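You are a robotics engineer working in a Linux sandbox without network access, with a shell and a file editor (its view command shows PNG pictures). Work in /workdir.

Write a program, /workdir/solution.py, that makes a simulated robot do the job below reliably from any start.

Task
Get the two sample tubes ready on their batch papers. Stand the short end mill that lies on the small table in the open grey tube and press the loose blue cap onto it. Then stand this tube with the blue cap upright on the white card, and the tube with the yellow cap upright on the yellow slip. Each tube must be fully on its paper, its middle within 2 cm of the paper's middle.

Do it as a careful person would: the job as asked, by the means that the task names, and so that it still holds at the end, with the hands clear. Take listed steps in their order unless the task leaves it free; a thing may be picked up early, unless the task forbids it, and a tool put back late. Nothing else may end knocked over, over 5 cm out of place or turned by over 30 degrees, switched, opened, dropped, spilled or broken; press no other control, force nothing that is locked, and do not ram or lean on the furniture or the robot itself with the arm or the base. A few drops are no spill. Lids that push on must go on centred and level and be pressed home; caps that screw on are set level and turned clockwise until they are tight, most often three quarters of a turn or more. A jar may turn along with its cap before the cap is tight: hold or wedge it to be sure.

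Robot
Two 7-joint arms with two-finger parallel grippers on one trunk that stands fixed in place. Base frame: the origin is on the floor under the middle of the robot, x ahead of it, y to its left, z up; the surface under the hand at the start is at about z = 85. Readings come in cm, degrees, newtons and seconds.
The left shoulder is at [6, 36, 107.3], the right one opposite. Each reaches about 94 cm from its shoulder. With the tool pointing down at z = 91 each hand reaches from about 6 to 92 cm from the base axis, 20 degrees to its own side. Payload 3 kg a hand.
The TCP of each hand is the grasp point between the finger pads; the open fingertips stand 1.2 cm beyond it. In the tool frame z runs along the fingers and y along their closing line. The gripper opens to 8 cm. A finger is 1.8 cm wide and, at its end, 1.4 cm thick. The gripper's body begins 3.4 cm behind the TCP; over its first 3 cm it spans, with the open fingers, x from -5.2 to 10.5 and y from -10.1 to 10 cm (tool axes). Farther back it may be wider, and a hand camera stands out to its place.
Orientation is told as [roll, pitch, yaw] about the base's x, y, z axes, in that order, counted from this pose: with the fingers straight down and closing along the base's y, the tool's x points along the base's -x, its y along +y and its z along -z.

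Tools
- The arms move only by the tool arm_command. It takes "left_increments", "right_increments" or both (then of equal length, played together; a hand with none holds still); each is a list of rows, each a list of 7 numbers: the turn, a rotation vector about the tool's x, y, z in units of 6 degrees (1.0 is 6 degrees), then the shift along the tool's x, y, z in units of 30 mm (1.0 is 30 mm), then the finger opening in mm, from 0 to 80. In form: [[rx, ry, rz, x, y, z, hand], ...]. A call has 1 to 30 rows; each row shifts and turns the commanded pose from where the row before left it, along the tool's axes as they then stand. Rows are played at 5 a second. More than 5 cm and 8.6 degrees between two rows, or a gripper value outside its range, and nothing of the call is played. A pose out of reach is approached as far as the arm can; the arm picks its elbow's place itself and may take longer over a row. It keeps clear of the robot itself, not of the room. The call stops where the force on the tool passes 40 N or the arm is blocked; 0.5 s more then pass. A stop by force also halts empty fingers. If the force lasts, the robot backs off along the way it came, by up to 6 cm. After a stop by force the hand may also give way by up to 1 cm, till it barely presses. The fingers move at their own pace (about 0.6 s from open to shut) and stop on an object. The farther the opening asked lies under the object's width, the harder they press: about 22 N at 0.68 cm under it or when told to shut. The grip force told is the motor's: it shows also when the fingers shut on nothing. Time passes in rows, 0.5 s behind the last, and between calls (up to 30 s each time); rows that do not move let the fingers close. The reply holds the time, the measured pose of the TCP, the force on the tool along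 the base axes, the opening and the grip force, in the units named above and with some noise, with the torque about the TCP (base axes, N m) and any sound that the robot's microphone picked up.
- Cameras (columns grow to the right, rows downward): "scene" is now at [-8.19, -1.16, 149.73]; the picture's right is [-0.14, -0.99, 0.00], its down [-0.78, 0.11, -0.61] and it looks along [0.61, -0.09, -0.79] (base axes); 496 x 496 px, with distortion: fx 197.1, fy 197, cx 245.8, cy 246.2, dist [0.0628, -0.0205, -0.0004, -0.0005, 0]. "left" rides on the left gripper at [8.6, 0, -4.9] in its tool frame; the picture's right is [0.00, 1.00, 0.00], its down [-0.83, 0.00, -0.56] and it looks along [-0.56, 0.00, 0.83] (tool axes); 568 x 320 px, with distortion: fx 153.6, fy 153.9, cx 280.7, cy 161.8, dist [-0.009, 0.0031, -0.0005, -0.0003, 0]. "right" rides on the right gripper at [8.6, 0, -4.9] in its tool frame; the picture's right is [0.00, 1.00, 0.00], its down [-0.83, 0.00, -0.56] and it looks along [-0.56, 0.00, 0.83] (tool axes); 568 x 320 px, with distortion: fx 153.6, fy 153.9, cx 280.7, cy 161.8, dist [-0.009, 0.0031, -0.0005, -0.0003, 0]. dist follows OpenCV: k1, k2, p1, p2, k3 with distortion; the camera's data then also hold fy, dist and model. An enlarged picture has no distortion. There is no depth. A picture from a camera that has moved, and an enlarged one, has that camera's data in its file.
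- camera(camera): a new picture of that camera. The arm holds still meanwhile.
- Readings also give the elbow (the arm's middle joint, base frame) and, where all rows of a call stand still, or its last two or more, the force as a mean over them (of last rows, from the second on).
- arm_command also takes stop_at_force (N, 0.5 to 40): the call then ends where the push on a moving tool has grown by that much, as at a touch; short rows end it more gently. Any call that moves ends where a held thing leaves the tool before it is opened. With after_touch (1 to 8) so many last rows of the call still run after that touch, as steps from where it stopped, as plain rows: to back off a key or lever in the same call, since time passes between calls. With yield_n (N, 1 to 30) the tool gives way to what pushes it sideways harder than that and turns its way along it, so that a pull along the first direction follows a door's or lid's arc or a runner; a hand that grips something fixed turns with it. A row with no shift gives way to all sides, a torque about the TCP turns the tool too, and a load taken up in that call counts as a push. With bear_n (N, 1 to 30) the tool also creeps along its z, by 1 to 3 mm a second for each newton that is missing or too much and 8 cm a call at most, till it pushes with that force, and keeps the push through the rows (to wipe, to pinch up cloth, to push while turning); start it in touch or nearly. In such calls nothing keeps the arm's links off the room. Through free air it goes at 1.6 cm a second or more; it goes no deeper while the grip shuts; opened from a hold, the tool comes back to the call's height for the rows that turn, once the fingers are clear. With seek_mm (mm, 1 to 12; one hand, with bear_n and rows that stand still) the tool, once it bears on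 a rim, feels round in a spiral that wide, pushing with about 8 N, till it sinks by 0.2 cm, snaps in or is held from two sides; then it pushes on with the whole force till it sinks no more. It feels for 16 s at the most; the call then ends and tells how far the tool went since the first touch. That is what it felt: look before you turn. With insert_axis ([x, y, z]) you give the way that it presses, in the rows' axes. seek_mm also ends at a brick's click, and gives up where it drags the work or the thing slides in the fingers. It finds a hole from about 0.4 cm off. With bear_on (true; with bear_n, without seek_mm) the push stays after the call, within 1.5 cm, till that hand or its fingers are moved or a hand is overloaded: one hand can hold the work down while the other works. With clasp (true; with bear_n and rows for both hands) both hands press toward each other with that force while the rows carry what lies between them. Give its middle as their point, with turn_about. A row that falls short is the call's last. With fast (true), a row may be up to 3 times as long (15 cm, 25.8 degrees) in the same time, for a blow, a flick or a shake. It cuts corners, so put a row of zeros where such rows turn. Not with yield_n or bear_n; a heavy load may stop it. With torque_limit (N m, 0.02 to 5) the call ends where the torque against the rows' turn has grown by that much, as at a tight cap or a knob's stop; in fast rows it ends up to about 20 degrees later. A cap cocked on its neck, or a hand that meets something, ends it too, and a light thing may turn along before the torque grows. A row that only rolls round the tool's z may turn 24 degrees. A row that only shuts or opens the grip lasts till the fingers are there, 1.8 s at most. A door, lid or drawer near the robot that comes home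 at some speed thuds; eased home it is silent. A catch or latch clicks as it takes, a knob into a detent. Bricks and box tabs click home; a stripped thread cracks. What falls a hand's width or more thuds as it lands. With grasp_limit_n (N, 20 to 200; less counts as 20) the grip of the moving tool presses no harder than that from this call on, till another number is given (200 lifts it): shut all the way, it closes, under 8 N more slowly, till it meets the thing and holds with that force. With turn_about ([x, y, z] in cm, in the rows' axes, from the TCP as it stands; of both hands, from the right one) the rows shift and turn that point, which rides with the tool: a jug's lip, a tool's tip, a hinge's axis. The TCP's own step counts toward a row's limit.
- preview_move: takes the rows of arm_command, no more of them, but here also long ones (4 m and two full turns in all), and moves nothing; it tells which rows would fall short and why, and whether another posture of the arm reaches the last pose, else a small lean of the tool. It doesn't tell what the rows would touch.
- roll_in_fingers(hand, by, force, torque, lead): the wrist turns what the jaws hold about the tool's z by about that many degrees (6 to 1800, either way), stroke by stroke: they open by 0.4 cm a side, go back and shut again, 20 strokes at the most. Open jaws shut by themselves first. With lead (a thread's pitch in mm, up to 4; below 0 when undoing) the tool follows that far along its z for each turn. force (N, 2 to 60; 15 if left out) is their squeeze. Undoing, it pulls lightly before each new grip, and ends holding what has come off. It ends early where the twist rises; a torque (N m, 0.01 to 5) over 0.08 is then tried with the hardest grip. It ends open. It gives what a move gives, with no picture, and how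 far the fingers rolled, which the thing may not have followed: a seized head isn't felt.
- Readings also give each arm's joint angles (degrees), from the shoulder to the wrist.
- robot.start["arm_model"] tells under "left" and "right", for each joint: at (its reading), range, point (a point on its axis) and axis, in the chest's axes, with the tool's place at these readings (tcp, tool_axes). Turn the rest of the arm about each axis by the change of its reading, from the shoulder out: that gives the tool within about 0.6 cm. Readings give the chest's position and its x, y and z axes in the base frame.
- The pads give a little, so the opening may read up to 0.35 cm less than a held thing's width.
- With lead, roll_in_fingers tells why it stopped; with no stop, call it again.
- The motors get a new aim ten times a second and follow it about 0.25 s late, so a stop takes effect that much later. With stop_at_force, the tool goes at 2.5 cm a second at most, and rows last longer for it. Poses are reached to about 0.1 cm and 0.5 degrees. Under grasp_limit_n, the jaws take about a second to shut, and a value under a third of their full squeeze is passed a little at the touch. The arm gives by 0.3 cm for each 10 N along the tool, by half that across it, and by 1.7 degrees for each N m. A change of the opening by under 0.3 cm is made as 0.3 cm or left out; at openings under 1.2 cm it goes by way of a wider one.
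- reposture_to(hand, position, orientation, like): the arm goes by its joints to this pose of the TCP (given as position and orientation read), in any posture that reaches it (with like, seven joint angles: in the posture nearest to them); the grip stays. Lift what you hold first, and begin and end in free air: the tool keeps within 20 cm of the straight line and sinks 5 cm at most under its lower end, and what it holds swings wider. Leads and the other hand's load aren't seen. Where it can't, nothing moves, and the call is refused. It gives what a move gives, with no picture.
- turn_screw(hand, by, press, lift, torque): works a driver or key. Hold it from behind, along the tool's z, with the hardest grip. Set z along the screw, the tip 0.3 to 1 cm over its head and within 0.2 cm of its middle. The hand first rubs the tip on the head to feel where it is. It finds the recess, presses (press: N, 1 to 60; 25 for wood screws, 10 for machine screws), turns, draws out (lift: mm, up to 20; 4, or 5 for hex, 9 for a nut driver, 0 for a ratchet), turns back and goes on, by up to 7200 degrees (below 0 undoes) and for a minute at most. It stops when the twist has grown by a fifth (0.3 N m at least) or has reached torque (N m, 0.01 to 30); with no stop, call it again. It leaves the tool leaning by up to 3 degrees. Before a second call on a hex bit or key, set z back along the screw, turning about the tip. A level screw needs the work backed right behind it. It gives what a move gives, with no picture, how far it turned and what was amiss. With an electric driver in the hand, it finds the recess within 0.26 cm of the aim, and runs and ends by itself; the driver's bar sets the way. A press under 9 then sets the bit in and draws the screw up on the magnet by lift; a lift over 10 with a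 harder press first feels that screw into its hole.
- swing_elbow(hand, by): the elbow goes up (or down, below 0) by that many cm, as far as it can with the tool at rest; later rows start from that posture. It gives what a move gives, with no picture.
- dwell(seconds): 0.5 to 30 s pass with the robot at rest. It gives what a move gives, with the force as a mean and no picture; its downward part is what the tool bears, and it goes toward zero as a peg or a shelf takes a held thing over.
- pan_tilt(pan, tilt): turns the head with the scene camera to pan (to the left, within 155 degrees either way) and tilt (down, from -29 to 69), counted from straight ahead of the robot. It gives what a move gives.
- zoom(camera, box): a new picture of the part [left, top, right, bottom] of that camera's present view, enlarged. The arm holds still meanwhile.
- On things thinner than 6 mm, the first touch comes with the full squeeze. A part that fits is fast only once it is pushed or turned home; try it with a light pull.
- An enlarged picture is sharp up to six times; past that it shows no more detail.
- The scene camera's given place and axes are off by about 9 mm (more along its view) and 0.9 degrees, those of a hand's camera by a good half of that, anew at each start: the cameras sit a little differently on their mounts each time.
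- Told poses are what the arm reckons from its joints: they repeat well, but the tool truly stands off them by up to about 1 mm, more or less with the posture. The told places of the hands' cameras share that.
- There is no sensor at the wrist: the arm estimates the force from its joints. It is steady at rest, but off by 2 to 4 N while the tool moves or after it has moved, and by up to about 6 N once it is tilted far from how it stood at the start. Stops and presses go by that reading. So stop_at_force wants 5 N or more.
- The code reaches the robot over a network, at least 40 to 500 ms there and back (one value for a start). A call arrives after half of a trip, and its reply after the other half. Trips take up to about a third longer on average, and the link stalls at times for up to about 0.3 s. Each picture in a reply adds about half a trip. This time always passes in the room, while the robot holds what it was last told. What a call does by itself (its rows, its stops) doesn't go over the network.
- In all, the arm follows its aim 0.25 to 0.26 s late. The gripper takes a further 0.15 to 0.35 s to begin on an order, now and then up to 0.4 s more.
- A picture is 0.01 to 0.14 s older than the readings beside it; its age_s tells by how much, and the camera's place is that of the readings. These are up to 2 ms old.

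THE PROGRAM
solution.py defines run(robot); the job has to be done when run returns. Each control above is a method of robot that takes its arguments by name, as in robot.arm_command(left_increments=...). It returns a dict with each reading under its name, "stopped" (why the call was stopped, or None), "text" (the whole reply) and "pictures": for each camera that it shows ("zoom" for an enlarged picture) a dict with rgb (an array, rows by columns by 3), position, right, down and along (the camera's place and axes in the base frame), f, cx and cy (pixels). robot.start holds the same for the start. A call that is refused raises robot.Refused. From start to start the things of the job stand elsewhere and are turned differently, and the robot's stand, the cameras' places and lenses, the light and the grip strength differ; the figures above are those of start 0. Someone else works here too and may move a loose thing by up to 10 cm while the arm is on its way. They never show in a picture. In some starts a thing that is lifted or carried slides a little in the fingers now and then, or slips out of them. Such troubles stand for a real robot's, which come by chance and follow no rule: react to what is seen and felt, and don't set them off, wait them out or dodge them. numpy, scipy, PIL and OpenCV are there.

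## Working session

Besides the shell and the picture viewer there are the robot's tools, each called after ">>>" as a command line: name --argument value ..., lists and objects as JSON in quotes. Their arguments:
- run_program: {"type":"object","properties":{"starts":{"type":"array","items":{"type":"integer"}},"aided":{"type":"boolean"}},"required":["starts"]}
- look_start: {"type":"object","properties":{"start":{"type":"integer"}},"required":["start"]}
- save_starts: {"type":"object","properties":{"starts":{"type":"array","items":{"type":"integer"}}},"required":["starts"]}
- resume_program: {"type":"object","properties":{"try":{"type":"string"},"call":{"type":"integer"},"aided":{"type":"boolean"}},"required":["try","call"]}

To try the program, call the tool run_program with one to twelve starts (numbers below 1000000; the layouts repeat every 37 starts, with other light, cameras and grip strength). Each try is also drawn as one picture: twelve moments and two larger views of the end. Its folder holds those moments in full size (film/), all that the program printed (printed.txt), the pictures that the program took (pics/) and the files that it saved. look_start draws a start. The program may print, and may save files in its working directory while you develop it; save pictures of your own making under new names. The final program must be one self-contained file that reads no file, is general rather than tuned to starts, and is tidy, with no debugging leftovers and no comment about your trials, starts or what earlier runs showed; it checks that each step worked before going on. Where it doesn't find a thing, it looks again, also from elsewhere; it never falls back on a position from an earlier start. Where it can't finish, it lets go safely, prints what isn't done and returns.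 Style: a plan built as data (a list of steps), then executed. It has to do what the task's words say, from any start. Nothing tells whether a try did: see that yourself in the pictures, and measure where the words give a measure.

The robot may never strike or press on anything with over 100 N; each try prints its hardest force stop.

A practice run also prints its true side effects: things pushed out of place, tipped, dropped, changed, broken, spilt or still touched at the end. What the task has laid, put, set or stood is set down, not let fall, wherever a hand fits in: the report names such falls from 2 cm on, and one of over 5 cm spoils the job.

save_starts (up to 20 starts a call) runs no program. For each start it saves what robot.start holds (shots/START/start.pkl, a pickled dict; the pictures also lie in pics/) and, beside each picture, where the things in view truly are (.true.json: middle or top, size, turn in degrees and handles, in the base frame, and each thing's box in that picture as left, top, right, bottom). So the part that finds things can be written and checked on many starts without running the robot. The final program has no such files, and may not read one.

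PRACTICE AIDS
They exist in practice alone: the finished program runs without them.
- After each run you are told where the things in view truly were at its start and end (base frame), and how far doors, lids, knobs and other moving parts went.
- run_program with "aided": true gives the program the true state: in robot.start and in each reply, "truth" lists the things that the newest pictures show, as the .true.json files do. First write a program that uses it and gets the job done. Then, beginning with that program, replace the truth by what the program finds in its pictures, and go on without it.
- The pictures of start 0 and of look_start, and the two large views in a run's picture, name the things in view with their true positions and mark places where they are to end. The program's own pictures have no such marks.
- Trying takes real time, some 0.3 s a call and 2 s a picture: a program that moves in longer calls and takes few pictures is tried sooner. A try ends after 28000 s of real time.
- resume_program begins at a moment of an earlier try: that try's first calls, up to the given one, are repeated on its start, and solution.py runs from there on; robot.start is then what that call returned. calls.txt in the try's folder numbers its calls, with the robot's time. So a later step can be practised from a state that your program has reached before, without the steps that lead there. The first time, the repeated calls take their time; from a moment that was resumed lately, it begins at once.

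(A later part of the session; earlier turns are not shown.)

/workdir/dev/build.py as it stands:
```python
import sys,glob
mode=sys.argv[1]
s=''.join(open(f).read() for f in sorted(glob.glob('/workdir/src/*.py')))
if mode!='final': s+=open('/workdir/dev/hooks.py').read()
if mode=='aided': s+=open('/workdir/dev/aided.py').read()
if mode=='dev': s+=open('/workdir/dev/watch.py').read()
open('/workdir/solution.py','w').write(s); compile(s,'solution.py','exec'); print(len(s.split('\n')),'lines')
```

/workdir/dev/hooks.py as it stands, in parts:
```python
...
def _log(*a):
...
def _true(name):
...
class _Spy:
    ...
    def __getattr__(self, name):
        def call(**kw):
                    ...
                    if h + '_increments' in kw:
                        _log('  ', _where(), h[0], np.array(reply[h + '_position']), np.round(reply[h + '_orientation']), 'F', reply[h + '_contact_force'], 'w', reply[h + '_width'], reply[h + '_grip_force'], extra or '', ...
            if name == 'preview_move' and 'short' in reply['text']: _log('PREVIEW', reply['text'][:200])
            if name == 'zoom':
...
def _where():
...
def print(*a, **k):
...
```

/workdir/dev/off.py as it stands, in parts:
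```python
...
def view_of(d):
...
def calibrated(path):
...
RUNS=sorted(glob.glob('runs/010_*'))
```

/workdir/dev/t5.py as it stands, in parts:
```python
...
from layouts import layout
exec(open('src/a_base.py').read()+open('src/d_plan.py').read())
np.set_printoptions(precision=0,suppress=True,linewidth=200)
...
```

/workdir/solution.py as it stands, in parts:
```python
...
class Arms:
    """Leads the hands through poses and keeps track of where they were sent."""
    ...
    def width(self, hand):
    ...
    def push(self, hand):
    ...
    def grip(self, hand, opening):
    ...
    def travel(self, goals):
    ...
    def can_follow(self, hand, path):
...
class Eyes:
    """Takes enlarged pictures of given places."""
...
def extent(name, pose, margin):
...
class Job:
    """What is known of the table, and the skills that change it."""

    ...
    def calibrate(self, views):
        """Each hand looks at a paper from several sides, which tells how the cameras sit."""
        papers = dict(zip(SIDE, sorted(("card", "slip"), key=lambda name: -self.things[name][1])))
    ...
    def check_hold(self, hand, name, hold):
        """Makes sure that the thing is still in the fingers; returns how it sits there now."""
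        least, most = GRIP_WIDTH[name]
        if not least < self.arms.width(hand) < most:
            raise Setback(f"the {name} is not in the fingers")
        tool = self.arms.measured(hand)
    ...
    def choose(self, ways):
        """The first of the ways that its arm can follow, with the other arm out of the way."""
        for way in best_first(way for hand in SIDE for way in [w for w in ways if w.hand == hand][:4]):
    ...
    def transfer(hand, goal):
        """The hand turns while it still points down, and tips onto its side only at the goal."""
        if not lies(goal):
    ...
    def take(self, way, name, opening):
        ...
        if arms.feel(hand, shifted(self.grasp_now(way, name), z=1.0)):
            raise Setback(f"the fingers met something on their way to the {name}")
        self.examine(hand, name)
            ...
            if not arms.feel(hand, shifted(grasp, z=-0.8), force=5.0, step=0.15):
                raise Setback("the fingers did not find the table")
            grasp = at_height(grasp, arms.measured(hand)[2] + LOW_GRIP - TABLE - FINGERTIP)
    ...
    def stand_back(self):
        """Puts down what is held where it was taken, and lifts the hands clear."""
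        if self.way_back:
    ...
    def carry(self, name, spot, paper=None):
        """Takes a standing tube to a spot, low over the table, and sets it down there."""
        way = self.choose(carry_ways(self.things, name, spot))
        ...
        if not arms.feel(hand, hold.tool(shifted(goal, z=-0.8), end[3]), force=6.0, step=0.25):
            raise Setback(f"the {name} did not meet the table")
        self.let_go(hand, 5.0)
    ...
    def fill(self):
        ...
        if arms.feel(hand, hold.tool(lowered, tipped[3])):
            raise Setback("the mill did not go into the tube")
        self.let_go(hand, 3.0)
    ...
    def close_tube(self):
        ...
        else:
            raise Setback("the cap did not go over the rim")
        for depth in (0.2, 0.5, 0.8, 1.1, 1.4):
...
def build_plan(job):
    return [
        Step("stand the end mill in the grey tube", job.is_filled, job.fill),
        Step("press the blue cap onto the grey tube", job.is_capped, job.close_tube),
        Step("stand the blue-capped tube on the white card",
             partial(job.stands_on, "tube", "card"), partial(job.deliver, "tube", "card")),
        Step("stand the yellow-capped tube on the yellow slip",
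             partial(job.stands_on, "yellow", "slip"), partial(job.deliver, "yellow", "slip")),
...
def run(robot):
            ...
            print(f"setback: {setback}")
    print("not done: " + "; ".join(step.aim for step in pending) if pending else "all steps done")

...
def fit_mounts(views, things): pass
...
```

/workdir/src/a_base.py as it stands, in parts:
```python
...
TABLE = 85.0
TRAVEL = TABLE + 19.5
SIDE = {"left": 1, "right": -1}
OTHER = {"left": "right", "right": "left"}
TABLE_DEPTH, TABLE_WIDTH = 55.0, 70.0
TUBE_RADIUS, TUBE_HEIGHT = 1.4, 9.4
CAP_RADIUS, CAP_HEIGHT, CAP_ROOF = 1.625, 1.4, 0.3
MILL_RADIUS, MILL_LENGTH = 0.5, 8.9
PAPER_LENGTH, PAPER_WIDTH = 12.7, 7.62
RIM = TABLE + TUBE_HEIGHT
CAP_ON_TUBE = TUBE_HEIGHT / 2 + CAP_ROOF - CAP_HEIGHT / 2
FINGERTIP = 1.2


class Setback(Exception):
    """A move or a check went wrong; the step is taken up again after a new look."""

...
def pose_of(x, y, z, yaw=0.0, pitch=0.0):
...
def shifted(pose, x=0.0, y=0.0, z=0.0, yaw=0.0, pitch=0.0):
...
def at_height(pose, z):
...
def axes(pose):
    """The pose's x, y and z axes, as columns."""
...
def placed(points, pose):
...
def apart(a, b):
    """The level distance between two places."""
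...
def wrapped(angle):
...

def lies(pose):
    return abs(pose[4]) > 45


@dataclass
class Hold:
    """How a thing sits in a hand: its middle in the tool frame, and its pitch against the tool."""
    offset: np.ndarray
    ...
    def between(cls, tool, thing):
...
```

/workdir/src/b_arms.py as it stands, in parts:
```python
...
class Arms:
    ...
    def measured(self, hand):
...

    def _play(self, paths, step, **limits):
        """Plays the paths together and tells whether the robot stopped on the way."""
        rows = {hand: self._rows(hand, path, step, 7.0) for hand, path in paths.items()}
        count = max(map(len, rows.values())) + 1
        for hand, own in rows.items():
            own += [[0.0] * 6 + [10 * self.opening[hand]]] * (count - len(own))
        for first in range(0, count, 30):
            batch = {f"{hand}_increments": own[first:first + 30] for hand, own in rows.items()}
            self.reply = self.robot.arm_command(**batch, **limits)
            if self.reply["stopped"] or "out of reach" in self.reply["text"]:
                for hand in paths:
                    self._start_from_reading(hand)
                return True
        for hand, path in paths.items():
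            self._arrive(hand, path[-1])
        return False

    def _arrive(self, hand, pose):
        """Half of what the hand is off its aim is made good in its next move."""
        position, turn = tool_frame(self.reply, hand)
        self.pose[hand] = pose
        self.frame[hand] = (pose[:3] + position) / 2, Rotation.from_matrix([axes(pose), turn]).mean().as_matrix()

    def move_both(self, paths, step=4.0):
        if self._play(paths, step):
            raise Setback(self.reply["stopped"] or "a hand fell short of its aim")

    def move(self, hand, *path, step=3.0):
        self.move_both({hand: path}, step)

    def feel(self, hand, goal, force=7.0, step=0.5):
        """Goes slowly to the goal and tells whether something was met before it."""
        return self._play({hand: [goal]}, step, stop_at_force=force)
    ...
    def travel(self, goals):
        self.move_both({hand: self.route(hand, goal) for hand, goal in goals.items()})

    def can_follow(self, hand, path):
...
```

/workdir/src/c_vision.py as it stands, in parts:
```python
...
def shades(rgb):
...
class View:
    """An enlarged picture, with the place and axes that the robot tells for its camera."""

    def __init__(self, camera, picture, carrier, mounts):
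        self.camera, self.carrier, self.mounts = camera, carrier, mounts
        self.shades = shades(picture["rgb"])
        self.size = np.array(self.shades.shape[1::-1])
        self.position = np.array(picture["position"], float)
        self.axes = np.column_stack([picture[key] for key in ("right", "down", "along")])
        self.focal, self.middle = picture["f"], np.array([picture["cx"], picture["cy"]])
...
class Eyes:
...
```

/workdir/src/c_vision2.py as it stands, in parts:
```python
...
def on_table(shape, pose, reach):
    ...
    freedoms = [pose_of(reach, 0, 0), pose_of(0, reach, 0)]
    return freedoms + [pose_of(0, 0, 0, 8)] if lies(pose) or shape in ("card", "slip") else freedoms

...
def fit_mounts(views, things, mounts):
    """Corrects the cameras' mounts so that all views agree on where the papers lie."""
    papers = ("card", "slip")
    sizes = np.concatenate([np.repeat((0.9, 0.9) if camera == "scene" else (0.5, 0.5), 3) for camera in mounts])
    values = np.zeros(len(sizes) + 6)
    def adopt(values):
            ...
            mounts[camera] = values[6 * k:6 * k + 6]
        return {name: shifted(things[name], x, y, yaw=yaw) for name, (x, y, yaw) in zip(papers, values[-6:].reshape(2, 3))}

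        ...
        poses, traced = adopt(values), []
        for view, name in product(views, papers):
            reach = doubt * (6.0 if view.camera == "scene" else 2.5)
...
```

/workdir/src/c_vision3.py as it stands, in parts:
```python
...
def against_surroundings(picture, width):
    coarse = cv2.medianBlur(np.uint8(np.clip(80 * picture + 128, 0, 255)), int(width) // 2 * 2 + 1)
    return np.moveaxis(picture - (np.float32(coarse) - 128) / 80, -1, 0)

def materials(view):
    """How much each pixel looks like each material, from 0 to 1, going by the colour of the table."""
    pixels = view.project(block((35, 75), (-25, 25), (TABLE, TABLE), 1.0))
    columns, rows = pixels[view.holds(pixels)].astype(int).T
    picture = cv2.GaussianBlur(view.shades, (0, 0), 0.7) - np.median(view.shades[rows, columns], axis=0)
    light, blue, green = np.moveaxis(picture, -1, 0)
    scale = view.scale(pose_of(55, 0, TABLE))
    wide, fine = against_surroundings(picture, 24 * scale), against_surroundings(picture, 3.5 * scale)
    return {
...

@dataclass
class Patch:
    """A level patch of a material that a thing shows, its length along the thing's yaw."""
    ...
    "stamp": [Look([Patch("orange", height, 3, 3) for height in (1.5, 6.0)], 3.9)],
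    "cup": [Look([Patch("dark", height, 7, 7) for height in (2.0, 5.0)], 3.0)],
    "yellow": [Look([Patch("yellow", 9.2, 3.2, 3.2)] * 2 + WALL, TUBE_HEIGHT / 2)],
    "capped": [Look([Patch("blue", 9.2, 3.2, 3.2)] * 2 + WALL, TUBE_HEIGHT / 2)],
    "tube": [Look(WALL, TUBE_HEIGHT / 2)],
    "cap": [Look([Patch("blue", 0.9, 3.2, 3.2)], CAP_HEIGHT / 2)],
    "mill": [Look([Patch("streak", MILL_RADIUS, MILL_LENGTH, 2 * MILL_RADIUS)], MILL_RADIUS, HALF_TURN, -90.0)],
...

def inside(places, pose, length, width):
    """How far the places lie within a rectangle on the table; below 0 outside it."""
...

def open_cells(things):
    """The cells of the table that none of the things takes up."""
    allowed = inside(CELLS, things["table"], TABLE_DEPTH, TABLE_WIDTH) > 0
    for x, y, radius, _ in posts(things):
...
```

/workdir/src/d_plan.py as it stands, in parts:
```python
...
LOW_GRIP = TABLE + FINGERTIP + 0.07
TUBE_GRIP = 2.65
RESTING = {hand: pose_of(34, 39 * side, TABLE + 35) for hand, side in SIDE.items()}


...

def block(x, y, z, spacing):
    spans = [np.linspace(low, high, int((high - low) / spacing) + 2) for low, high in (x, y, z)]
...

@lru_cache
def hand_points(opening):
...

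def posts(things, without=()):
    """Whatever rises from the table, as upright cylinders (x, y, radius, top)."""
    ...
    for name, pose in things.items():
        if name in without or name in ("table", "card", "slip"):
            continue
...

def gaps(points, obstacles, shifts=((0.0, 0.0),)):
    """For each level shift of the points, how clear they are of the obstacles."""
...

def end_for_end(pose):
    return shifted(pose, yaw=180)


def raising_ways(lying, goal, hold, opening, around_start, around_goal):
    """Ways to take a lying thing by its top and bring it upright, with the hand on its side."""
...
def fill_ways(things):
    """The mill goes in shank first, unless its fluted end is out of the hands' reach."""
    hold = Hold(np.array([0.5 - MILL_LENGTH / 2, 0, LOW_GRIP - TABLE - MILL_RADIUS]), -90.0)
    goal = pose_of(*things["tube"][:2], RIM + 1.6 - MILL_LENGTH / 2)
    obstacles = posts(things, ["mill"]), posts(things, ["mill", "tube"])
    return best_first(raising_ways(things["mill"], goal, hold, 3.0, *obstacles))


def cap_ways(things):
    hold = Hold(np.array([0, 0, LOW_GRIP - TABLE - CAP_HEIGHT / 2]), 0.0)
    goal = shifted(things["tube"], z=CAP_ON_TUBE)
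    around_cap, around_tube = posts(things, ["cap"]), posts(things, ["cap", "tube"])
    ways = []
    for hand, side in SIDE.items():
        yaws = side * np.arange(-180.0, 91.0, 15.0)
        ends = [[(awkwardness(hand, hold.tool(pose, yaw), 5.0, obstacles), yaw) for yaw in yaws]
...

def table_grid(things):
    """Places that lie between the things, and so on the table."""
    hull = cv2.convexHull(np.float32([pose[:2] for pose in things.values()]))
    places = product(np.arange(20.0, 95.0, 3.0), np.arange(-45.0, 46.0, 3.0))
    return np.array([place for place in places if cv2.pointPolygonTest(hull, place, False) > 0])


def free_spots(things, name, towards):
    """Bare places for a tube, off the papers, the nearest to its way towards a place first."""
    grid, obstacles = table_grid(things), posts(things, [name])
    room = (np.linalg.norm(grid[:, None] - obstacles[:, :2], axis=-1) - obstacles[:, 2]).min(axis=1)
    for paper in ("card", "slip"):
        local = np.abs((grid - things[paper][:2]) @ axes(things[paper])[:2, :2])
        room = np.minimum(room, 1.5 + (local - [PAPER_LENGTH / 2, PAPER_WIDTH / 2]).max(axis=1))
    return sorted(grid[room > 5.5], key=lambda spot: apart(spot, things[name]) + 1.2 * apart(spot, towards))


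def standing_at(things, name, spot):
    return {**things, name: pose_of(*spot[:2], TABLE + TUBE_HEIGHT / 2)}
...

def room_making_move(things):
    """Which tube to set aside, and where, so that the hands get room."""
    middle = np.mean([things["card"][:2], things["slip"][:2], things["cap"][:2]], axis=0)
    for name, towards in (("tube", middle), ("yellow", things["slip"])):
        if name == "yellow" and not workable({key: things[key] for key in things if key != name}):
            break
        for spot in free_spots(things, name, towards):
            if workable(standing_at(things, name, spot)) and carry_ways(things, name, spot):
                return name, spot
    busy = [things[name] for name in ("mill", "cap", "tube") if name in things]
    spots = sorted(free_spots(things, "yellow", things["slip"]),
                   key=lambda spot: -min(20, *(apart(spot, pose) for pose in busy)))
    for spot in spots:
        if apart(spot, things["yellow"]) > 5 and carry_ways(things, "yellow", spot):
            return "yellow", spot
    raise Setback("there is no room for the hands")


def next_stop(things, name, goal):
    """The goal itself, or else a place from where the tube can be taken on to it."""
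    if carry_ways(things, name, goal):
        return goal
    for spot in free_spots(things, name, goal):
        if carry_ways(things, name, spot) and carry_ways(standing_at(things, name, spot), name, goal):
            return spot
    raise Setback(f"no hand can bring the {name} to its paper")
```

```bash
cd /workdir && python3 - <<'EOF'
def sub(p,a,b,n=1):
    s=open(p).read(); assert s.count(a)>=1,(p,a); open(p,'w').write(s.replace(a,b) if n==0 else s.replace(a,b,n))
p='src/a_base.py'
sub(p,'TRAVEL = TABLE + 19.5\n','')
sub(p,'FINGERTIP = 1.2\n','''FINGERTIP = 1.2
CLEAR = RIM + 4.5  # a hand that points down passes over everything at this height
HIGH = RIM + 10.1  # and at this one also on its side, or with a tube
PAPERS = ("card", "slip")
''')
p='src/b_arms.py'
s=open(p).read()
i,j=s.index('    def _play('),s.index('    def _arrive(')
s=s[:i]+'''    def _play(self, paths, step, **limits):
        """Plays the paths together and tells whether the hands failed to get to the end."""
        rows = {hand: self._rows(hand, path, step, 7.0) for hand, path in paths.items()}
        count = max(map(len, rows.values())) + 1
        for hand, own in rows.items():
            own += [[0.0] * 6 + [10 * self.opening[hand]]] * (count - len(own))
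        size = 12 if step > 2 else 30
        for first in range(0, count, size):
            self._keep_elbows_in(paths)
            batch = {f"{hand}_increments": own[first:first + size] for hand, own in rows.items()}
            self.reply = self.robot.arm_command(**batch, **limits)
            if self.reply["stopped"] or "out of reach" in self.reply["text"]:
                for hand in paths:
                    self._start_from_reading(hand)
                return True
        for hand, path in paths.items():
            self._arrive(hand, path[-1])
        return False

    def _keep_elbows_in(self, hands):
        """An elbow that has drifted outward is raised, which brings it away from the walls."""
        for hand in hands:
            if SIDE[hand] * self.reply[f"{hand}_elbow"][1] > 41 and self.measured(hand)[2] > CLEAR - 1:
                self.reply = self.robot.swing_elbow(hand=hand, by=20)

'''+s[j:]
i,j=s.index('    def move_both('),s.index('    def feel(')
s=s[:i]+'''    def move(self, hand, *path, step=3.0):
        if self._play({hand: path}, step):
            raise Setback(self.reply["stopped"] or "a hand fell short of its aim")

'''+s[j:]
s=s.replace('TRAVEL','CLEAR')
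s=s.replace('''        self.move_both({hand: self.route(hand, goal) for hand, goal in goals.items()})
''','''        """Brings the hands as near to their goals as they can come."""
        self._play({hand: self.route(hand, goal) for hand, goal in goals.items()}, 4.0)
        if self.reply["stopped"]:
            raise Setback(self.reply["stopped"])
''')
open(p,'w').write(s)

p='src/c_vision.py'
sub(p,'''        self.shades = shades(picture["rgb"])
        self.size = np.array(self.shades.shape[1::-1])
''','''        self.shades = shades(picture["rgb"])
        self.size = columns, rows = np.array(self.shades.shape[1::-1])
        self.shades -= np.median(self.shades[rows // 6:-rows // 6:3, columns // 6:-columns // 6:3], axis=(0, 1))
''')
sub(p,'''"""An enlarged picture, with the place and axes that the robot tells for its camera."""''','''"""An enlarged picture, its shades counted from its background, with its camera's place and axes."""''')
p='src/c_vision2.py'
sub(p,'shape in ("card", "slip") else','shape in PAPERS else')
sub(p,'    papers = ("card", "slip")\n','')
sub(p,'zip(papers,','zip(PAPERS,'); sub(p,'product(views, papers)','product(views, PAPERS)')
p='src/c_vision3.py'
s=open(p).read()
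i,j=s.index('def materials('),s.index('    wide, fine =')
s=s[:i]+'''def materials(view):
    """How much each pixel looks like each material, from 0 to 1."""
    picture = cv2.GaussianBlur(view.shades, (0, 0), 0.7)
    light, blue, green = np.moveaxis(picture, -1, 0)
    scale = view.focal * view.axes[2, 2] / (TABLE - view.position[2])
'''+s[j:]
s=s.replace('int(width) // 2 * 2 + 1)','min(int(width) // 2 * 2 + 1, 251))')
s=s.replace('''    "capped": [Look([Patch("blue", 9.2, 3.2, 3.2)] * 2 + WALL, TUBE_HEIGHT / 2)],
    "tube": [Look(WALL, TUBE_HEIGHT / 2)],
''','''    "tube": [Look([Patch("blue", 9.2, 3.2, 3.2)] * 2 + WALL, TUBE_HEIGHT / 2), Look(WALL, TUBE_HEIGHT / 2)],
''')
s=s.replace('TABLE_DEPTH, TABLE_WIDTH) > 0','TABLE_DEPTH, TABLE_WIDTH) > 1')
s+='''def content(views, tube):
    """What shows at the grey tube's mouth: the blue cap, the brown end of the mill, or nothing."""
    points = block((-1, 1), (-1, 1), (0, 0), 0.1)
    mouths = samples(views, placed(points[np.hypot(*points.T[:2]) < 1] + [0, 0, 0.4 - TUBE_HEIGHT / 2], tube))
    if not mouths:
        raise Setback("the mouth of the grey tube is not in view")
    if np.median([np.median(mouth[:, 1]) for mouth in mouths]) > 0.4:
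        return "cap"
    spots = [np.ptp(np.percentile(mouth @ [0, 1, 2], (8, 80))) for mouth in mouths]
    return "mill" if np.median(spots) > 0.16 else None


def flutes_on_top(views, mill):
    """The mill's pose with its fluted end, which is the browner one, counted as its top."""
    top, foot = (samples(views, placed(block((-0.25, 0.25), (-0.25, 0.25), span, 0.25), mill))
                 for span in ((-4, -1), (1, 4)))
    bluer = sum(half[:, 1].mean() for half in top) / len(top) - sum(half[:, 1].mean() for half in foot) / len(foot)
    return end_for_end(mill) if bluer > 0 else mill


def find_things(views, names):
    """Looks for the things in turn, each on the table and where none of the earlier ones is."""
    overview = Overview(views)
    things = {"table": overview.find("table", True)[0]}
    for name in names:
        pose, match = overview.find(name, open_cells(things))
        if match > 0.28:
            things[name] = pose
    return things


'''
open(p,'w').write(s)

p='src/d_plan.py'
sub(p,'TRAVEL','HIGH',0)
sub(p,'pose_of(34, 39 * side, TABLE + 35)','pose_of(36, 36 * side, TABLE + 35)')
sub(p,'name in ("table", "card", "slip")','name in ("table", *PAPERS)')
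sub(p,'''def end_for_end(pose):
    return shifted(pose, yaw=180)


''','')
sub('src/a_base.py','''def lies(pose):
    return abs(pose[4]) > 45
''','''def lies(pose):
    return abs(pose[4]) > 45


def end_for_end(pose):
    return shifted(pose, yaw=180)
''')
EOF
cat > dev/t10.py <<'EOF'
exec(open('dev/off.py').read())
def surveys(D):
    S=[d for d in D if d['name'].endswith('survey/table_views')]
    return [S[i:i+4] for i in range(0,len(S),4)]
res={}; t0=time.time(); find=Overview.find
def spy(self,shape,allowed):
    p,s=find(self,shape,allowed); last[shape]=s; return p,s
Overview.find=spy
for r in RUNS[int(sys.argv[1])::2]:
    D,m=calibrated(r)
    for S in surveys(D):
        last={}; V=[view_of(d) for d in S]; d=S[-1]
        capped=apart(d['truth']['cap'][0],d['truth']['tube'][0])<0.5; filled=apart(d['truth']['mill'][0],d['truth']['tube'][0])<1
        th=find_things(V,('card','slip','pad','stamp','cup','yellow','tube','cap','mill'))
        c=content(V,th['tube'])
        if c!=('cap' if capped else 'mill' if filled else None): print(r,d['n'],'content',c)
        for k,s in last.items():
            if k=='table': res.setdefault((k,True),[]).append((s,0)); continue
            present={'cap':not capped,'mill':not filled}.get(k,True); e=apart(th[k],d['truth'][k][0]) if k in th else 99
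            if present and e>1: print(r,d['n'],k,th.get(k),round(s,2),d['truth'][k])
            res.setdefault((k,present),[]).append((s,e))
for k,a in sorted(res.items()):
    a=np.array(a); print(k,len(a),'score',np.percentile(a[:,0],[0,10,50,100]),*(('err',np.percentile(a[:,1],[50,100])) if k[1] else ''))
print(time.time()-t0)
EOF
(python3 dev/t10.py 0 > /tmp/a.txt 2>&1 & python3 dev/t10.py 1 > /tmp/b.txt 2>&1; wait; cat /tmp/a.txt /tmp/b.txt); cat dev/t7.py
```

```text
runs/010_start1 7 cup [ 37.75 -43.5   88.     0.     0.  ] 0.37 (array([ 30., -10.,  88.]), 90.0, 0)
('cap', False) 12 score [0.   0.17 0.24 0.26]
('cap', True) 18 score [0.79 0.81 0.92 0.97] err [0.12 0.35]
('card', True) 30 score [0.52 0.66 0.88 0.94] err [0.25 0.25]
('cup', True) 30 score [0.32 0.33 0.47 0.53] err [ 0.25 34.38]
('mill', False) 18 score [0.2  0.21 0.25 0.3 ]
('mill', True) 12 score [0.5  0.54 0.65 0.84] err [0.25 0.35]
('pad', True) 30 score [0.75 0.76 0.78 0.82] err [0.25 0.35]
('slip', True) 30 score [0.77 0.8  0.96 0.97] err [0.   0.35]
('stamp', True) 30 score [0.58 0.59 0.61 0.66] err [0.   0.35]
('table', True) 30 score [0.38 0.42 0.49 0.57] err [0. 0.]
('tube', True) 30 score [0.45 0.47 0.56 0.65] err [0.22 0.35]
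('yellow', True) 30 score [0.41 0.45 0.61 0.67] err [0.27 0.55]
63.657299518585205
('cap', False) 18 score [0.17 0.17 0.24 0.28]
('cap', True) 21 score [0.71 0.72 0.87 0.93] err [0.   0.25]
('card', True) 39 score [0.55 0.6  0.73 0.93] err [0.   0.25]
('cup', True) 39 score [0.32 0.33 0.41 0.55] err [0.25 0.35]
('mill', False) 25 score [0.22 0.22 0.28 0.31]
('mill', True) 14 score [0.39 0.43 0.65 0.84] err [0.2  0.27]
('pad', True) 39 score [0.77 0.77 0.81 0.83] err [0.   0.25]
('slip', True) 39 score [0.76 0.79 0.96 0.97] err [0. 0.]
('stamp', True) 39 score [0.6  0.61 0.63 0.67] err [0.   0.35]
('table', True) 39 score [0.45 0.46 0.51 0.61] err [0. 0.]
('tube', True) 39 score [0.48 0.52 0.6  0.69] err [0.1  0.35]
('yellow', True) 39 score [0.41 0.46 0.58 0.62] err [0.25 0.39]
83.08833694458008
exec(open('dev/off.py').read())
from collections import defaultdict
rng=np.random.default_rng(0); R=defaultdict(list); bad=[]
for r in RUNS:
    D,m=calibrated(r); prev=None
    for d in D:
        last=d['name'].split('/')[-1]
        if not last.startswith(('examine:','check_hold:')): prev=None; continue
        name=last.split(':')[1]; shape='capped' if name=='tube' and is_capped(d) else name
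        tp=true_pose(d,name); tool=tool_of(d); v=view_of(d)
        if last.startswith('check'):
            if name=='mill': tp=pose_of(*tp[:3],tool[3],tool[4]-90)
            else: tp[3]=tool[3]
            fr=in_fingers(tool,tp); key='held '+shape
        else:
            fr=on_table(shape,tp,1.3); key=f"{shape} z{'hi' if tool[2]>102 else 'mid' if tool[2]>97.5 else 'lo'}"+(' wcap' if d['name'].startswith('close') and name=='tube' else '')
        p0=tp+rng.uniform(-.5,.5,len(fr))@np.array(fr)
        p,s=fit_pose([v],shape,p0,fr); e=np.r_[axes(pose_of(0,0,0,tool[3],tool[4] if 'held' in key else 0)).T@(p-tp)[:3],(p-tp)[3:]]
        R[key].append(np.r_[e,s])
        if np.abs(e[:3]).max()>0.35 or s<0.3 or abs(e[4])>4: bad.append((r[-2:],d['n'],key,e,s,draw(d,shape,p)))
        if 'two_sides' in d['name']:
            if prev is not None and prev[0]==name:
                A,B=axes(prev[2])[:2,:2],axes(tool)[:2,:2]; b=np.linalg.solve(B-A,p[:2]-prev[1][:2]); q=p.copy(); q[:2]-=B@b
                R['two '+shape].append(np.r_[axes(tool).T@(q-tp)[:3],b,s])
            prev=(name,p,tool)
for k in sorted(R):
    a=np.array(R[k]); print(f'{k:16s}',len(a),'mean',a.mean(0)[:5],'sd',a.std(0)[:5],'supp min/med',a[:,5].min().round(2),np.median(a[:,5]).round(2))
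print(len(bad))
for b in bad[:12]: print(*b[:4],round(b[4],2))
if bad: montage([b[-1] for b in bad[:12]],4,'dev/m.png',0.75)
```

```bash
cd /workdir && python3 - <<'EOF'
def sub(p,a,b,n=1):
    s=open(p).read(); assert s.count(a)>=1,(p,a); open(p,'w').write(s.replace(a,b) if n==0 else s.replace(a,b,n))
def cut(p,a,b):
    s=open(p).read(); i=s.index(a); j=s.index(b,i) if b else len(s); open(p,'w').write(s[:i]+s[j:]); return s[i:j]
v,d,a='src/c_vision3.py','src/d_plan.py','src/a_base.py'
blk=cut(d,'def block(','@lru_cache'); posts=cut(d,'def posts(','def gaps('); ins=cut(v,'def inside(','def open_cells')
sub(a,'@dataclass\nclass Hold:',blk+ins+posts+'@dataclass\nclass Hold:')
cut(v,'    top, foot = (samples','def find_things')
sub(v,'def find_things','''    points = block((-0.25, 0.25), (-0.25, 0.25), (-4, 4), 0.25)
    bluer_foot = sum(along[:, 1] @ np.sign(points[:, 2]) for along in samples(views, placed(points, mill)))
    return mill if bluer_foot >= 0 else end_for_end(mill)


def find_things''')
sub(v,'Patch("dark", height, 7, 7)','Patch("dark", height, 7, 7, weight=1.5)')
sub(v,'match > 0.28','match > 0.32')

cut(d,'def table_grid(','def standing_at')
sub(d,'def standing_at','''def table_grid(things):
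    places = CELLS[::12, ::12].reshape(-1, 2)
    return places[inside(places, things["table"], TABLE_DEPTH, TABLE_WIDTH) > 8]


def free_spots(things, name, towards):
    """Other bare places for a tube, off the papers, the nearest to its way towards a place first."""
    grid, obstacles = table_grid(things), posts(things)
    room = (np.linalg.norm(grid[:, None] - obstacles[:, :2], axis=-1) - obstacles[:, 2]).min(axis=1)
    for paper in PAPERS:
        room = np.minimum(room, 1.5 - inside(grid, things[paper], PAPER_LENGTH, PAPER_WIDTH))
    return sorted(grid[room > 5.5], key=lambda spot: apart(spot, things[name]) + 1.2 * apart(spot, towards))


def standing_at''')
sub(d,'''    """The mill goes in shank first, unless its fluted end is out of the hands' reach."""
    hold = Hold(np.array([0.5 - MILL_LENGTH / 2, 0, LOW_GRIP - TABLE - MILL_RADIUS]), -90.0)
    goal = pose_of(*things["tube"][:2], RIM + 1.6 - MILL_LENGTH / 2)
    obstacles = posts(things, ["mill"]), posts(things, ["mill", "tube"])
    return best_first(raising_ways(things["mill"], goal, hold, 3.0, *obstacles))
''','''    goal = pose_of(*things["tube"][:2], RIM + 1.6 - MILL_LENGTH / 2)
    obstacles = posts(things, ["mill"]), posts(things, ["mill", "tube"])
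    return best_first(raising_ways(things["mill"], goal, MILL_HOLD, 3.0, *obstacles))


def handiest_end(things):
    """The mill is held by its flutes, to stand on its shank, unless no hand can get at them."""
    mill, fixed = things["mill"], posts(things, ["mill", "tube", "yellow"])
    costs = [awkwardness(hand, MILL_HOLD.tool(mill, wrapped(mill[3]) + turns), 3.0, fixed)
             for hand in SIDE for turns in (-360, 0, 360)]
    return mill if np.isfinite(min(costs)) else end_for_end(mill)
''')
sub(d,'TUBE_GRIP = 2.65\n','''TUBE_GRIP = 2.65
MILL_HOLD = Hold(np.array([0.5 - MILL_LENGTH / 2, 0, LOW_GRIP - TABLE - MILL_RADIUS]), -90.0)
''')
cut(d,'def room_making_move',None)
open(d,'a').write('''def room_making_move(things):
    """Which tube to set aside, and where, so that the hands get room."""
    for name, towards in (("tube", things["table"]), ("yellow", things["slip"])):
        if name == "yellow" and not workable({key: things[key] for key in things if key != name}):
            break
        for spot in free_spots(things, name, towards):
            if workable(standing_at(things, name, spot)) and carry_ways(things, name, spot):
                return name, spot
    return yellow_aside(things, [things[name] for name in ("mill", "cap", "tube") if name in things])


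def yellow_aside(things, busy):
    spots = free_spots(things, "yellow", things["slip"])
    for spot in sorted(spots, key=lambda spot: -min(20, *(apart(spot, pose) for pose in busy))):
        if carry_ways(things, "yellow", spot):
            return "yellow", spot
    raise Setback("there is no room for the hands")


def delivery_move(things, name, paper):
    """Which tube to take where next, for this one to get onto its paper."""
    goal = things[paper]
    if name == "tube" and apart(things["yellow"], goal) < 6:
        return yellow_aside(things, [goal, things[name]])
    if carry_ways(things, name, goal):
        return name, goal, paper
    for spot in free_spots(things, name, goal):
        if carry_ways(things, name, spot) and carry_ways(standing_at(things, name, spot), name, goal):
            return name, spot
    raise Setback(f"no hand can bring the {name} to its paper")


''')
EOF
cat > src/e_job.py <<'EOF'
# ---------------------------------------------------------------- the work

GRIP_WIDTH = {"mill": (0.6, 1.15), "cap": (2.85, 3.45), "tube": (2.4, 3.35), "yellow": (2.4, 3.35)}
LEAST_SUPPORT = 0.25
SURVEY_POSTS = ((0, 28, 90), (-10, 24, 60), (6, 24, 120))
CAP_TRIES = sorted(((0.09 * (a + b / 2), 0.078 * b) for a, b in product(range(-3, 4), repeat=2)),
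                   key=lambda miss: np.hypot(miss[0], 1.2 * miss[1]))[:25]


class Job:
    """What is known of the table, and the skills that change it."""

    def __init__(self, robot):
        self.arms, self.eyes = Arms(robot), Eyes(robot)
        self.things = {}
        self.mouth = None
        self.filled = self.pressed = self.calibrated = False
        self.way_back = None

    # ---- looking

    def view(self, camera, points):
        return self.eyes.view(camera, points, self.arms.reply)

    def shape(self, name):
        return "capped" if name == "tube" and self.mouth == "cap" else name

    def table_views(self, attempt):
        """Each hand and the head look at each half of the table, from other posts at each attempt."""
        (x, y), margin = (self.things["table"][:2], 2) if self.calibrated else ((55, 0), 11)
        ahead, out, turn = SURVEY_POSTS[attempt % len(SURVEY_POSTS)]
        self.arms.travel({hand: pose_of(min(x, 57) + ahead, y + side * out, TABLE + 32, -side * turn)
                          for hand, side in SIDE.items()})
        views = []
        for hand, side in SIDE.items():
            reach = TABLE_DEPTH / 2 + margin, TABLE_WIDTH / 2 + margin
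            half = np.array(list(product((x - reach[0], x + reach[0]), (y - 7 * side, y + reach[1] * side), (TABLE, RIM))))
            views += [self.view(hand, half), self.view("scene", half)]
        return views

    def require(self, *names):
        for name in names:
            if name not in self.things:
                raise Setback(f"the {name} is nowhere to be seen")

    def calibrate(self, attempt):
        """Each hand looks at a paper from several sides, which tells how the cameras sit."""
        views = self.table_views(attempt)
        self.things = find_things([view for view in views if view.camera in SIDE], PAPERS)
        self.require(*PAPERS)
        papers = dict(zip(SIDE, sorted(PAPERS, key=lambda name: -self.things[name][1])))
        for twist, height in ((-150, 20), (-60, 14), (30, 20)):
            self.arms.travel({hand: pose_of(*self.things[name][:2], TABLE + height, SIDE[hand] * twist)
                              for hand, name in papers.items()})
            views += [self.view(hand, extent(name, self.things[name], 2.0)) for hand, name in papers.items()]
        fit_mounts(views, self.things, self.eyes.mounts)
        self.calibrated = True

    def survey(self, attempt):
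        if not self.calibrated:
            self.calibrate(attempt)
        views = self.table_views(attempt)
        self.things = things = find_things(views, (*PAPERS, "pad", "stamp", "cup", "yellow", "tube", "cap", "mill"))
        self.require(*PAPERS, "yellow", "tube")
        self.mouth = content(views, things["tube"])
        if self.mouth == "cap":
            things.pop("cap", None)
        else:
            self.filled, self.pressed = self.mouth == "mill", False
            self.require("cap")
        if self.filled:
            things.pop("mill", None)
        else:
            self.require("mill")
        for name in things.keys() & PARTS.keys():
            things[name], _ = fit_pose(views, self.shape(name), things[name], on_table(name, things[name], 0.5))
        if not self.filled:
            things["mill"] = flutes_on_top(views, things["mill"])
            things["mill"] = handiest_end(things)

    def examine(self, hand, name, reach=1.2):
        """Measures from close by where a thing is, and makes sure that it hasn't been moved."""
        shape, expected = self.shape(name), self.things[name]
        view = self.view(hand, extent(shape, expected, reach + 0.3))
        pose, support = fit_pose([view], shape, expected, on_table(shape, expected, reach))
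        if support < LEAST_SUPPORT or apart(pose, expected) > reach:
            raise Setback(f"the {name} is not where it was")
        self.things[name] = pose
        return view

    def examine_from_two_sides(self, hand, name, pose):
        """A quarter turn between two looks shows the error that turns with the camera, and removes it."""
        turned = shifted(pose, yaw=90 * SIDE[hand] * (-1 if SIDE[hand] * pose[3] > -30 else 1))
        views, places = [], []
        for post in (turned, pose):
            self.arms.travel({hand: post})
            views.append(self.examine(hand, name))
            places.append(self.things[name][:2])
        first, second = (view.carrier[:2, :2] for view in views)
        self.things[name][:2] -= second @ np.linalg.solve(second - first, places[1] - places[0])
        return views

    def examine_mill(self, hand):
        """Its outline hardly shows a shift along the mill, so its whole length is looked for first."""
        mill = self.things["mill"]
        overview = Overview([self.view(hand, extent("mill", mill, 4.0))])
        found, match = overview.find("mill", np.linalg.norm(CELLS - mill[:2], axis=-1) < 5)
        if match < 0.2 or apart(found, mill) > 1.5:
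            raise Setback("the mill is not where it was")
        self.examine(hand, "mill", 0.7)

    def check_hold(self, hand, name, hold):
        """Makes sure that the thing is still in the fingers; returns how it sits there now."""
        least, most = GRIP_WIDTH[name]
        if not least < self.arms.width(hand) < most:
            raise Setback(f"the {name} is not in the fingers")
        shape, tool = self.shape(name), self.arms.measured(hand)
        view = self.view(hand, extent(shape, hold.thing(tool), 1.5))
        pose, support = fit_pose([view], shape, hold.thing(tool), in_fingers(tool, hold.thing(tool)))
        if support < LEAST_SUPPORT:
            raise Setback(f"the {name} sits askew in the fingers")
        seen = Hold.between(tool, pose)
        if abs(seen.pitch - hold.pitch) > 4:
            return Hold(seen.offset * [1, 0, 1], seen.pitch)
        slide = (pose - hold.thing(tool))[:3] @ axes(pose)[:, 2]
        return Hold.between(tool, shifted(hold.thing(tool), *slide * axes(pose)[:, 2])) if slide > 0.2 else hold

    # ---- taking and letting go

    def choose(self, ways):
        """The first of the ways that its arm can follow, with the other arm out of the way."""
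        for way in best_first(way for hand in SIDE for way in [w for w in ways if w.hand == hand][:4]):
            self.arms.travel({OTHER[way.hand]: RESTING[OTHER[way.hand]]})
            above = [at_height(way.grasp, CLEAR), *self.transfer(way.hand, at_height(way.release, HIGH))]
            if self.arms.can_follow(way.hand, [*self.arms.route(way.hand, way.grasp), *above, way.release]):
                return way
        return None

    @staticmethod
    def transfer(hand, goal):
        """The hand turns while it still points down, and tips onto its side only at the goal."""
        if not lies(goal):
            return [goal]
        return [pose_of(*goal[:3], SIDE[hand] * min(SIDE[hand] * goal[3], 50)), goal]

    def take(self, way, name, opening):
        hand, arms = way.hand, self.arms
        above = at_height(way.grasp, CLEAR)
        if name == "cap":
            self.examine_from_two_sides(hand, name, above)
        else:
            arms.travel({hand: above})
            self.examine_mill(hand) if name == "mill" else self.examine(hand, name)
        arms.opening[hand] = opening
        grasp = self.grasp_now(way, name)
        arms.move(hand, at_height(grasp, CLEAR))
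        if arms.feel(hand, shifted(grasp, z=1.0)):
            raise Setback(f"the fingers met something on their way to the {name}")
        self.examine(hand, name, 0.7)
        if name != "cap":
            grasp = self.grasp_now(way, name)
        if grasp[2] < LOW_GRIP + 0.1:
            arms.move(hand, shifted(grasp, z=0.5))
            if not arms.feel(hand, shifted(grasp, z=-0.8), force=5.0, step=0.15):
                raise Setback("the fingers did not find the table")
            grasp = at_height(grasp, arms.measured(hand)[2] + LOW_GRIP - TABLE - FINGERTIP)
        arms.move(hand, grasp, step=0.5)
        arms.grip(hand, 0.0)
        hold = Hold(way.hold.offset + [1, 0, 0] * (axes(grasp).T @ (grasp - arms.measured(hand))[:3]), way.hold.pitch)
        self.way_back = hand, [grasp]
        self.bring(hand, shifted(grasp, z=LIFT), step=0.8)
        return self.check_hold(hand, name, hold)

    def grasp_now(self, way, name):
        thing = self.things[name]
        return way.hold.tool(thing, way.grasp[3] + (wrapped(thing[3] - way.grasp[3]) if lies(thing) else 0))

    def bring(self, hand, *path, step=2.5):
        self.arms.move(hand, *path, step=step)
        self.way_back[1].extend(path)

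    def let_go(self, hand, opening):
        self.arms.grip(hand, opening)
        self.way_back = None

    def withdraw(self, hand):
        here = self.arms.pose[hand]
        if lies(here):
            self.arms.move(hand, at_height(here, HIGH), self.transfer(hand, at_height(here, HIGH + 2))[0], step=2.0)
        elif here[2] < CLEAR - 0.5:
            self.arms.move(hand, at_height(here, CLEAR), step=2.0)
        self.arms.opening[hand] = 8.0

    def stand_back(self):
        """Puts down what is held where it was taken, and lifts the hands clear."""
        if self.way_back:
            hand, (grasp, *path) = self.way_back
            if self.arms.width(hand) > 0.5:
                self.arms.move(hand, *reversed(path), shifted(grasp, z=LIFT), step=2.5)
                self.arms.feel(hand, grasp, step=0.3)
            self.let_go(hand, self.arms.width(hand) + 2.2)
        for hand in SIDE:
            self.withdraw(hand)

    # ---- the steps

    def carry(self, name, spot, paper=None):
        """Takes a standing tube to a spot, low over the table, and sets it down there."""
        way = self.choose(carry_ways(self.things, name, spot))
        if not way:
            raise Setback(f"no arm can carry the {name}")
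        hand, arms, yaw = way.hand, self.arms, way.grasp[3]
        hold = self.take(way, name, 5.0)
        goal = pose_of(*spot[:2], TABLE + TUBE_HEIGHT / 2)
        start, end = (hold.tool(shifted(pose, z=LIFT), yaw) for pose in (self.things[name], goal))
        self.bring(hand, start, *low_path(self.things, name, hold, start, end))
        hold = self.check_hold(hand, name, hold)
        if paper:
            self.examine(hand, paper)
            goal[:2] = self.things[paper][:2]
        self.bring(hand, hold.tool(shifted(goal, z=1.0), yaw), step=1.0)
        if not arms.feel(hand, hold.tool(shifted(goal, z=-1.0), yaw), force=6.0, step=0.25):
            raise Setback(f"the {name} did not meet the table")
        self.let_go(hand, 5.0)
        self.withdraw(hand)

    def fill(self):
        way = workable(self.things) and self.choose(fill_ways(self.things))
        if not way:
            return self.carry(*room_making_move(self.things))
        hand, arms = way.hand, self.arms
        hold = self.take(way, "mill", 3.0)
        turned, tipped = self.transfer(hand, at_height(way.release, HIGH))
        self.bring(hand, at_height(arms.pose[hand], CLEAR - 1), at_height(turned, CLEAR - 1), turned)
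        self.examine(hand, "tube")
        self.bring(hand, tipped)
        upright = self.check_hold(hand, "mill", hold).tool(self.things["tube"], tipped[3])
        self.bring(hand, at_height(upright, HIGH), step=1.0)
        if arms.feel(hand, at_height(upright, RIM + 1.1)):
            raise Setback("the mill did not go into the tube")
        self.let_go(hand, 3.0)
        self.withdraw(hand)

    def close_tube(self):
        if self.mouth == "cap":
            return self.press_cap()
        way = workable(self.things) and self.choose(cap_ways(self.things))
        if not way:
            return self.carry(*room_making_move(self.things))
        hand, arms = way.hand, self.arms
        hold = self.take(way, "cap", 5.0)
        above = shifted(way.release, z=4.5)
        self.bring(hand, at_height(arms.pose[hand], above[2]), above)
        if content(self.examine_from_two_sides(hand, "tube", above), self.things["tube"]) != "mill":
            raise Setback("the mill is not in the tube")
        hold = self.check_hold(hand, "cap", hold)
        seat = self.find_seat(hand, hold.tool(shifted(self.things["tube"], z=CAP_ON_TUBE), above[3]))
        self.pressed = self.press(hand, seat)
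        self.let_go(hand, 5.0)
        self.withdraw(hand)

    def find_seat(self, hand, seat):
        """Lowers the cap gently at places round the seat till it slides over the rim."""
        self.arms.move(hand, shifted(seat, z=2.0), step=1.0)
        for miss in CAP_TRIES:
            aim = shifted(seat, *axes(seat)[:2, :2] @ miss)
            self.arms.move(hand, shifted(aim, z=1.6), step=0.5)
            if not self.arms.feel(hand, shifted(aim, z=0.45), force=5.0, step=0.12):
                return aim
        raise Setback("the cap did not go over the rim")

    def press(self, hand, seat):
        """Presses down harder and harder; tells whether the cap snapped home."""
        snapped, unloaded = False, self.arms.push(hand)
        for depth in np.arange(0.2, 2.0, 0.2):
            self.arms.move(hand, shifted(seat, z=-depth), step=0.2)
            snapped = "snap" in self.arms.reply["text"]
            if snapped or self.arms.push(hand) - unloaded > 28:
                break
        self.arms.move(hand, at_height(seat, self.arms.measured(hand)[2]), step=0.2)
        return snapped

    def press_cap(self):
        """Presses with the shut fingertips on a cap that sits on the tube but wasn't heard to snap."""
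        seat = at_height(self.things["tube"], RIM + CAP_ROOF + FINGERTIP)
        poses = [(hand, shifted(seat, yaw=yaw)) for hand in SIDE for yaw in (-90, -45, 0, 45, 90)]
        hand, seat = min(poses, key=lambda option: strain(*option))
        self.arms.travel({OTHER[hand]: RESTING[OTHER[hand]]})
        self.examine_from_two_sides(hand, "tube", shifted(seat, z=4.0))
        seat[:2] = self.things["tube"][:2]
        self.arms.grip(hand, 0.0)
        self.arms.move(hand, shifted(seat, z=2.0), step=1.0)
        self.arms.feel(hand, shifted(seat, z=-0.5), force=5.0, step=0.12)
        self.pressed = self.press(hand, self.arms.measured(hand)) or self.arms.measured(hand)[2] < seat[2] + 0.15
        self.withdraw(hand)

    def deliver(self, name, paper):
        self.carry(*delivery_move(self.things, name, paper))

    def is_filled(self):
        return self.filled

    def is_capped(self):
        return self.pressed

    def stands_on(self, name, paper):
        return not lies(self.things[name]) and apart(self.things[name], self.things[paper]) < 1.2


# ---------------------------------------------------------------- the plan

@dataclass
class Step:
    aim: str
    is_done: Callable
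    advance: Callable


def build_plan(job):
    return [
        Step("stand the end mill in the grey tube", job.is_filled, job.fill),
        Step("press the blue cap onto the grey tube", job.is_capped, job.close_tube),
        Step("stand the blue-capped tube on the white card",
             partial(job.stands_on, "tube", "card"), partial(job.deliver, "tube", "card")),
        Step("stand the yellow-capped tube on the yellow slip",
             partial(job.stands_on, "yellow", "slip"), partial(job.deliver, "yellow", "slip")),
    ]


def run(robot):
    """Surveys the table before each move and works on the first step that it doesn't show as done."""
    job = Job(robot)
    plan = build_plan(job)
    pending, failures_in_a_row = plan, 0
    for rounds_left in reversed(range(30)):
        try:
            job.stand_back()
            job.survey(failures_in_a_row)
            pending = [step for step in plan if not step.is_done()]
            if not pending or rounds_left < 2 or failures_in_a_row > 6:
                break
            pending[0].advance()
            failures_in_a_row = 0
        except (Setback, robot.Refused) as trouble:
            print(f"setback: {trouble}")
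            failures_in_a_row += 1
            if failures_in_a_row > 8:
                break
    print("not done: " + "; ".join(step.aim for step in pending) if pending else "all steps done")
EOF
cat > dev/watch.py <<'EOF'

def _err(name, pose, tool=None):
    t = _true(name)
    if t is None: return ''
    e = pose[:3] - t[0]
    return f"err {e if tool is None else axes(tool).T @ e} tilt {t[2]}"
_fit = fit_pose
def fit_pose(views, shape, pose, freedoms):
    p, s = _fit(views, shape, pose, freedoms)
    w = _where()
    if 'survey' not in w: _log('FIT', w.split('/')[-1], f'sup {s:.2f} moved', p - pose, _err({'capped': 'tube'}.get(shape, shape), p))
    return p, s
_find = Overview.find
_M = {}
def _find2(self, shape, allowed):
    p, s = _find(self, shape, allowed); _M[shape] = (p, s)
    if 'survey' not in _where(): _log('FIND', shape, p, round(float(s), 2), _err(shape, p))
    return p, s
Overview.find = _find2
_survey = Job.survey
def _survey2(job, attempt):
    try: _survey(job, attempt)
    finally:
        _log('SURVEY', job.mouth, ' '.join(f"{k}{job.things.get(k, p)[[0, 1, 3]].round(1)}{s:.2f}" + ('' if k not in job.things or _true(k) is None or apart(job.things[k], _true(k)[0]) < 0.6 else '!!') for k, (p, s) in _M.items()))
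Job.survey = _survey2
_two = Job.examine_from_two_sides
def _two2(job, hand, name, pose):
    r = _two(job, hand, name, pose); _log('TWO', name, _err(name, job.things[name], pose)); return r
Job.examine_from_two_sides = _two2
EOF
python3 - <<'EOF'
p='/workdir/dev/hooks.py'; s=open(p).read()
s=s.replace("""reply[h + '_grip_force'], extra or ''""","""reply[h + '_grip_force'], 'e%.0f' % reply[h + '_elbow'][1], extra or ''""")
s=s.replace("""            if name == 'preview_move'""","""            if name == 'swing_elbow': _log('SWING', kw['hand'], reply[kw['hand'] + '_elbow'], reply[kw['hand'] + '_position'], reply['stopped'] or '')
            if name == 'preview_move'""")
open(p,'w').write(s)
EOF
python3 dev/build.py dev && python3 -m pyflakes solution.py 2>/dev/null | head
```

```text
1292 lines
```

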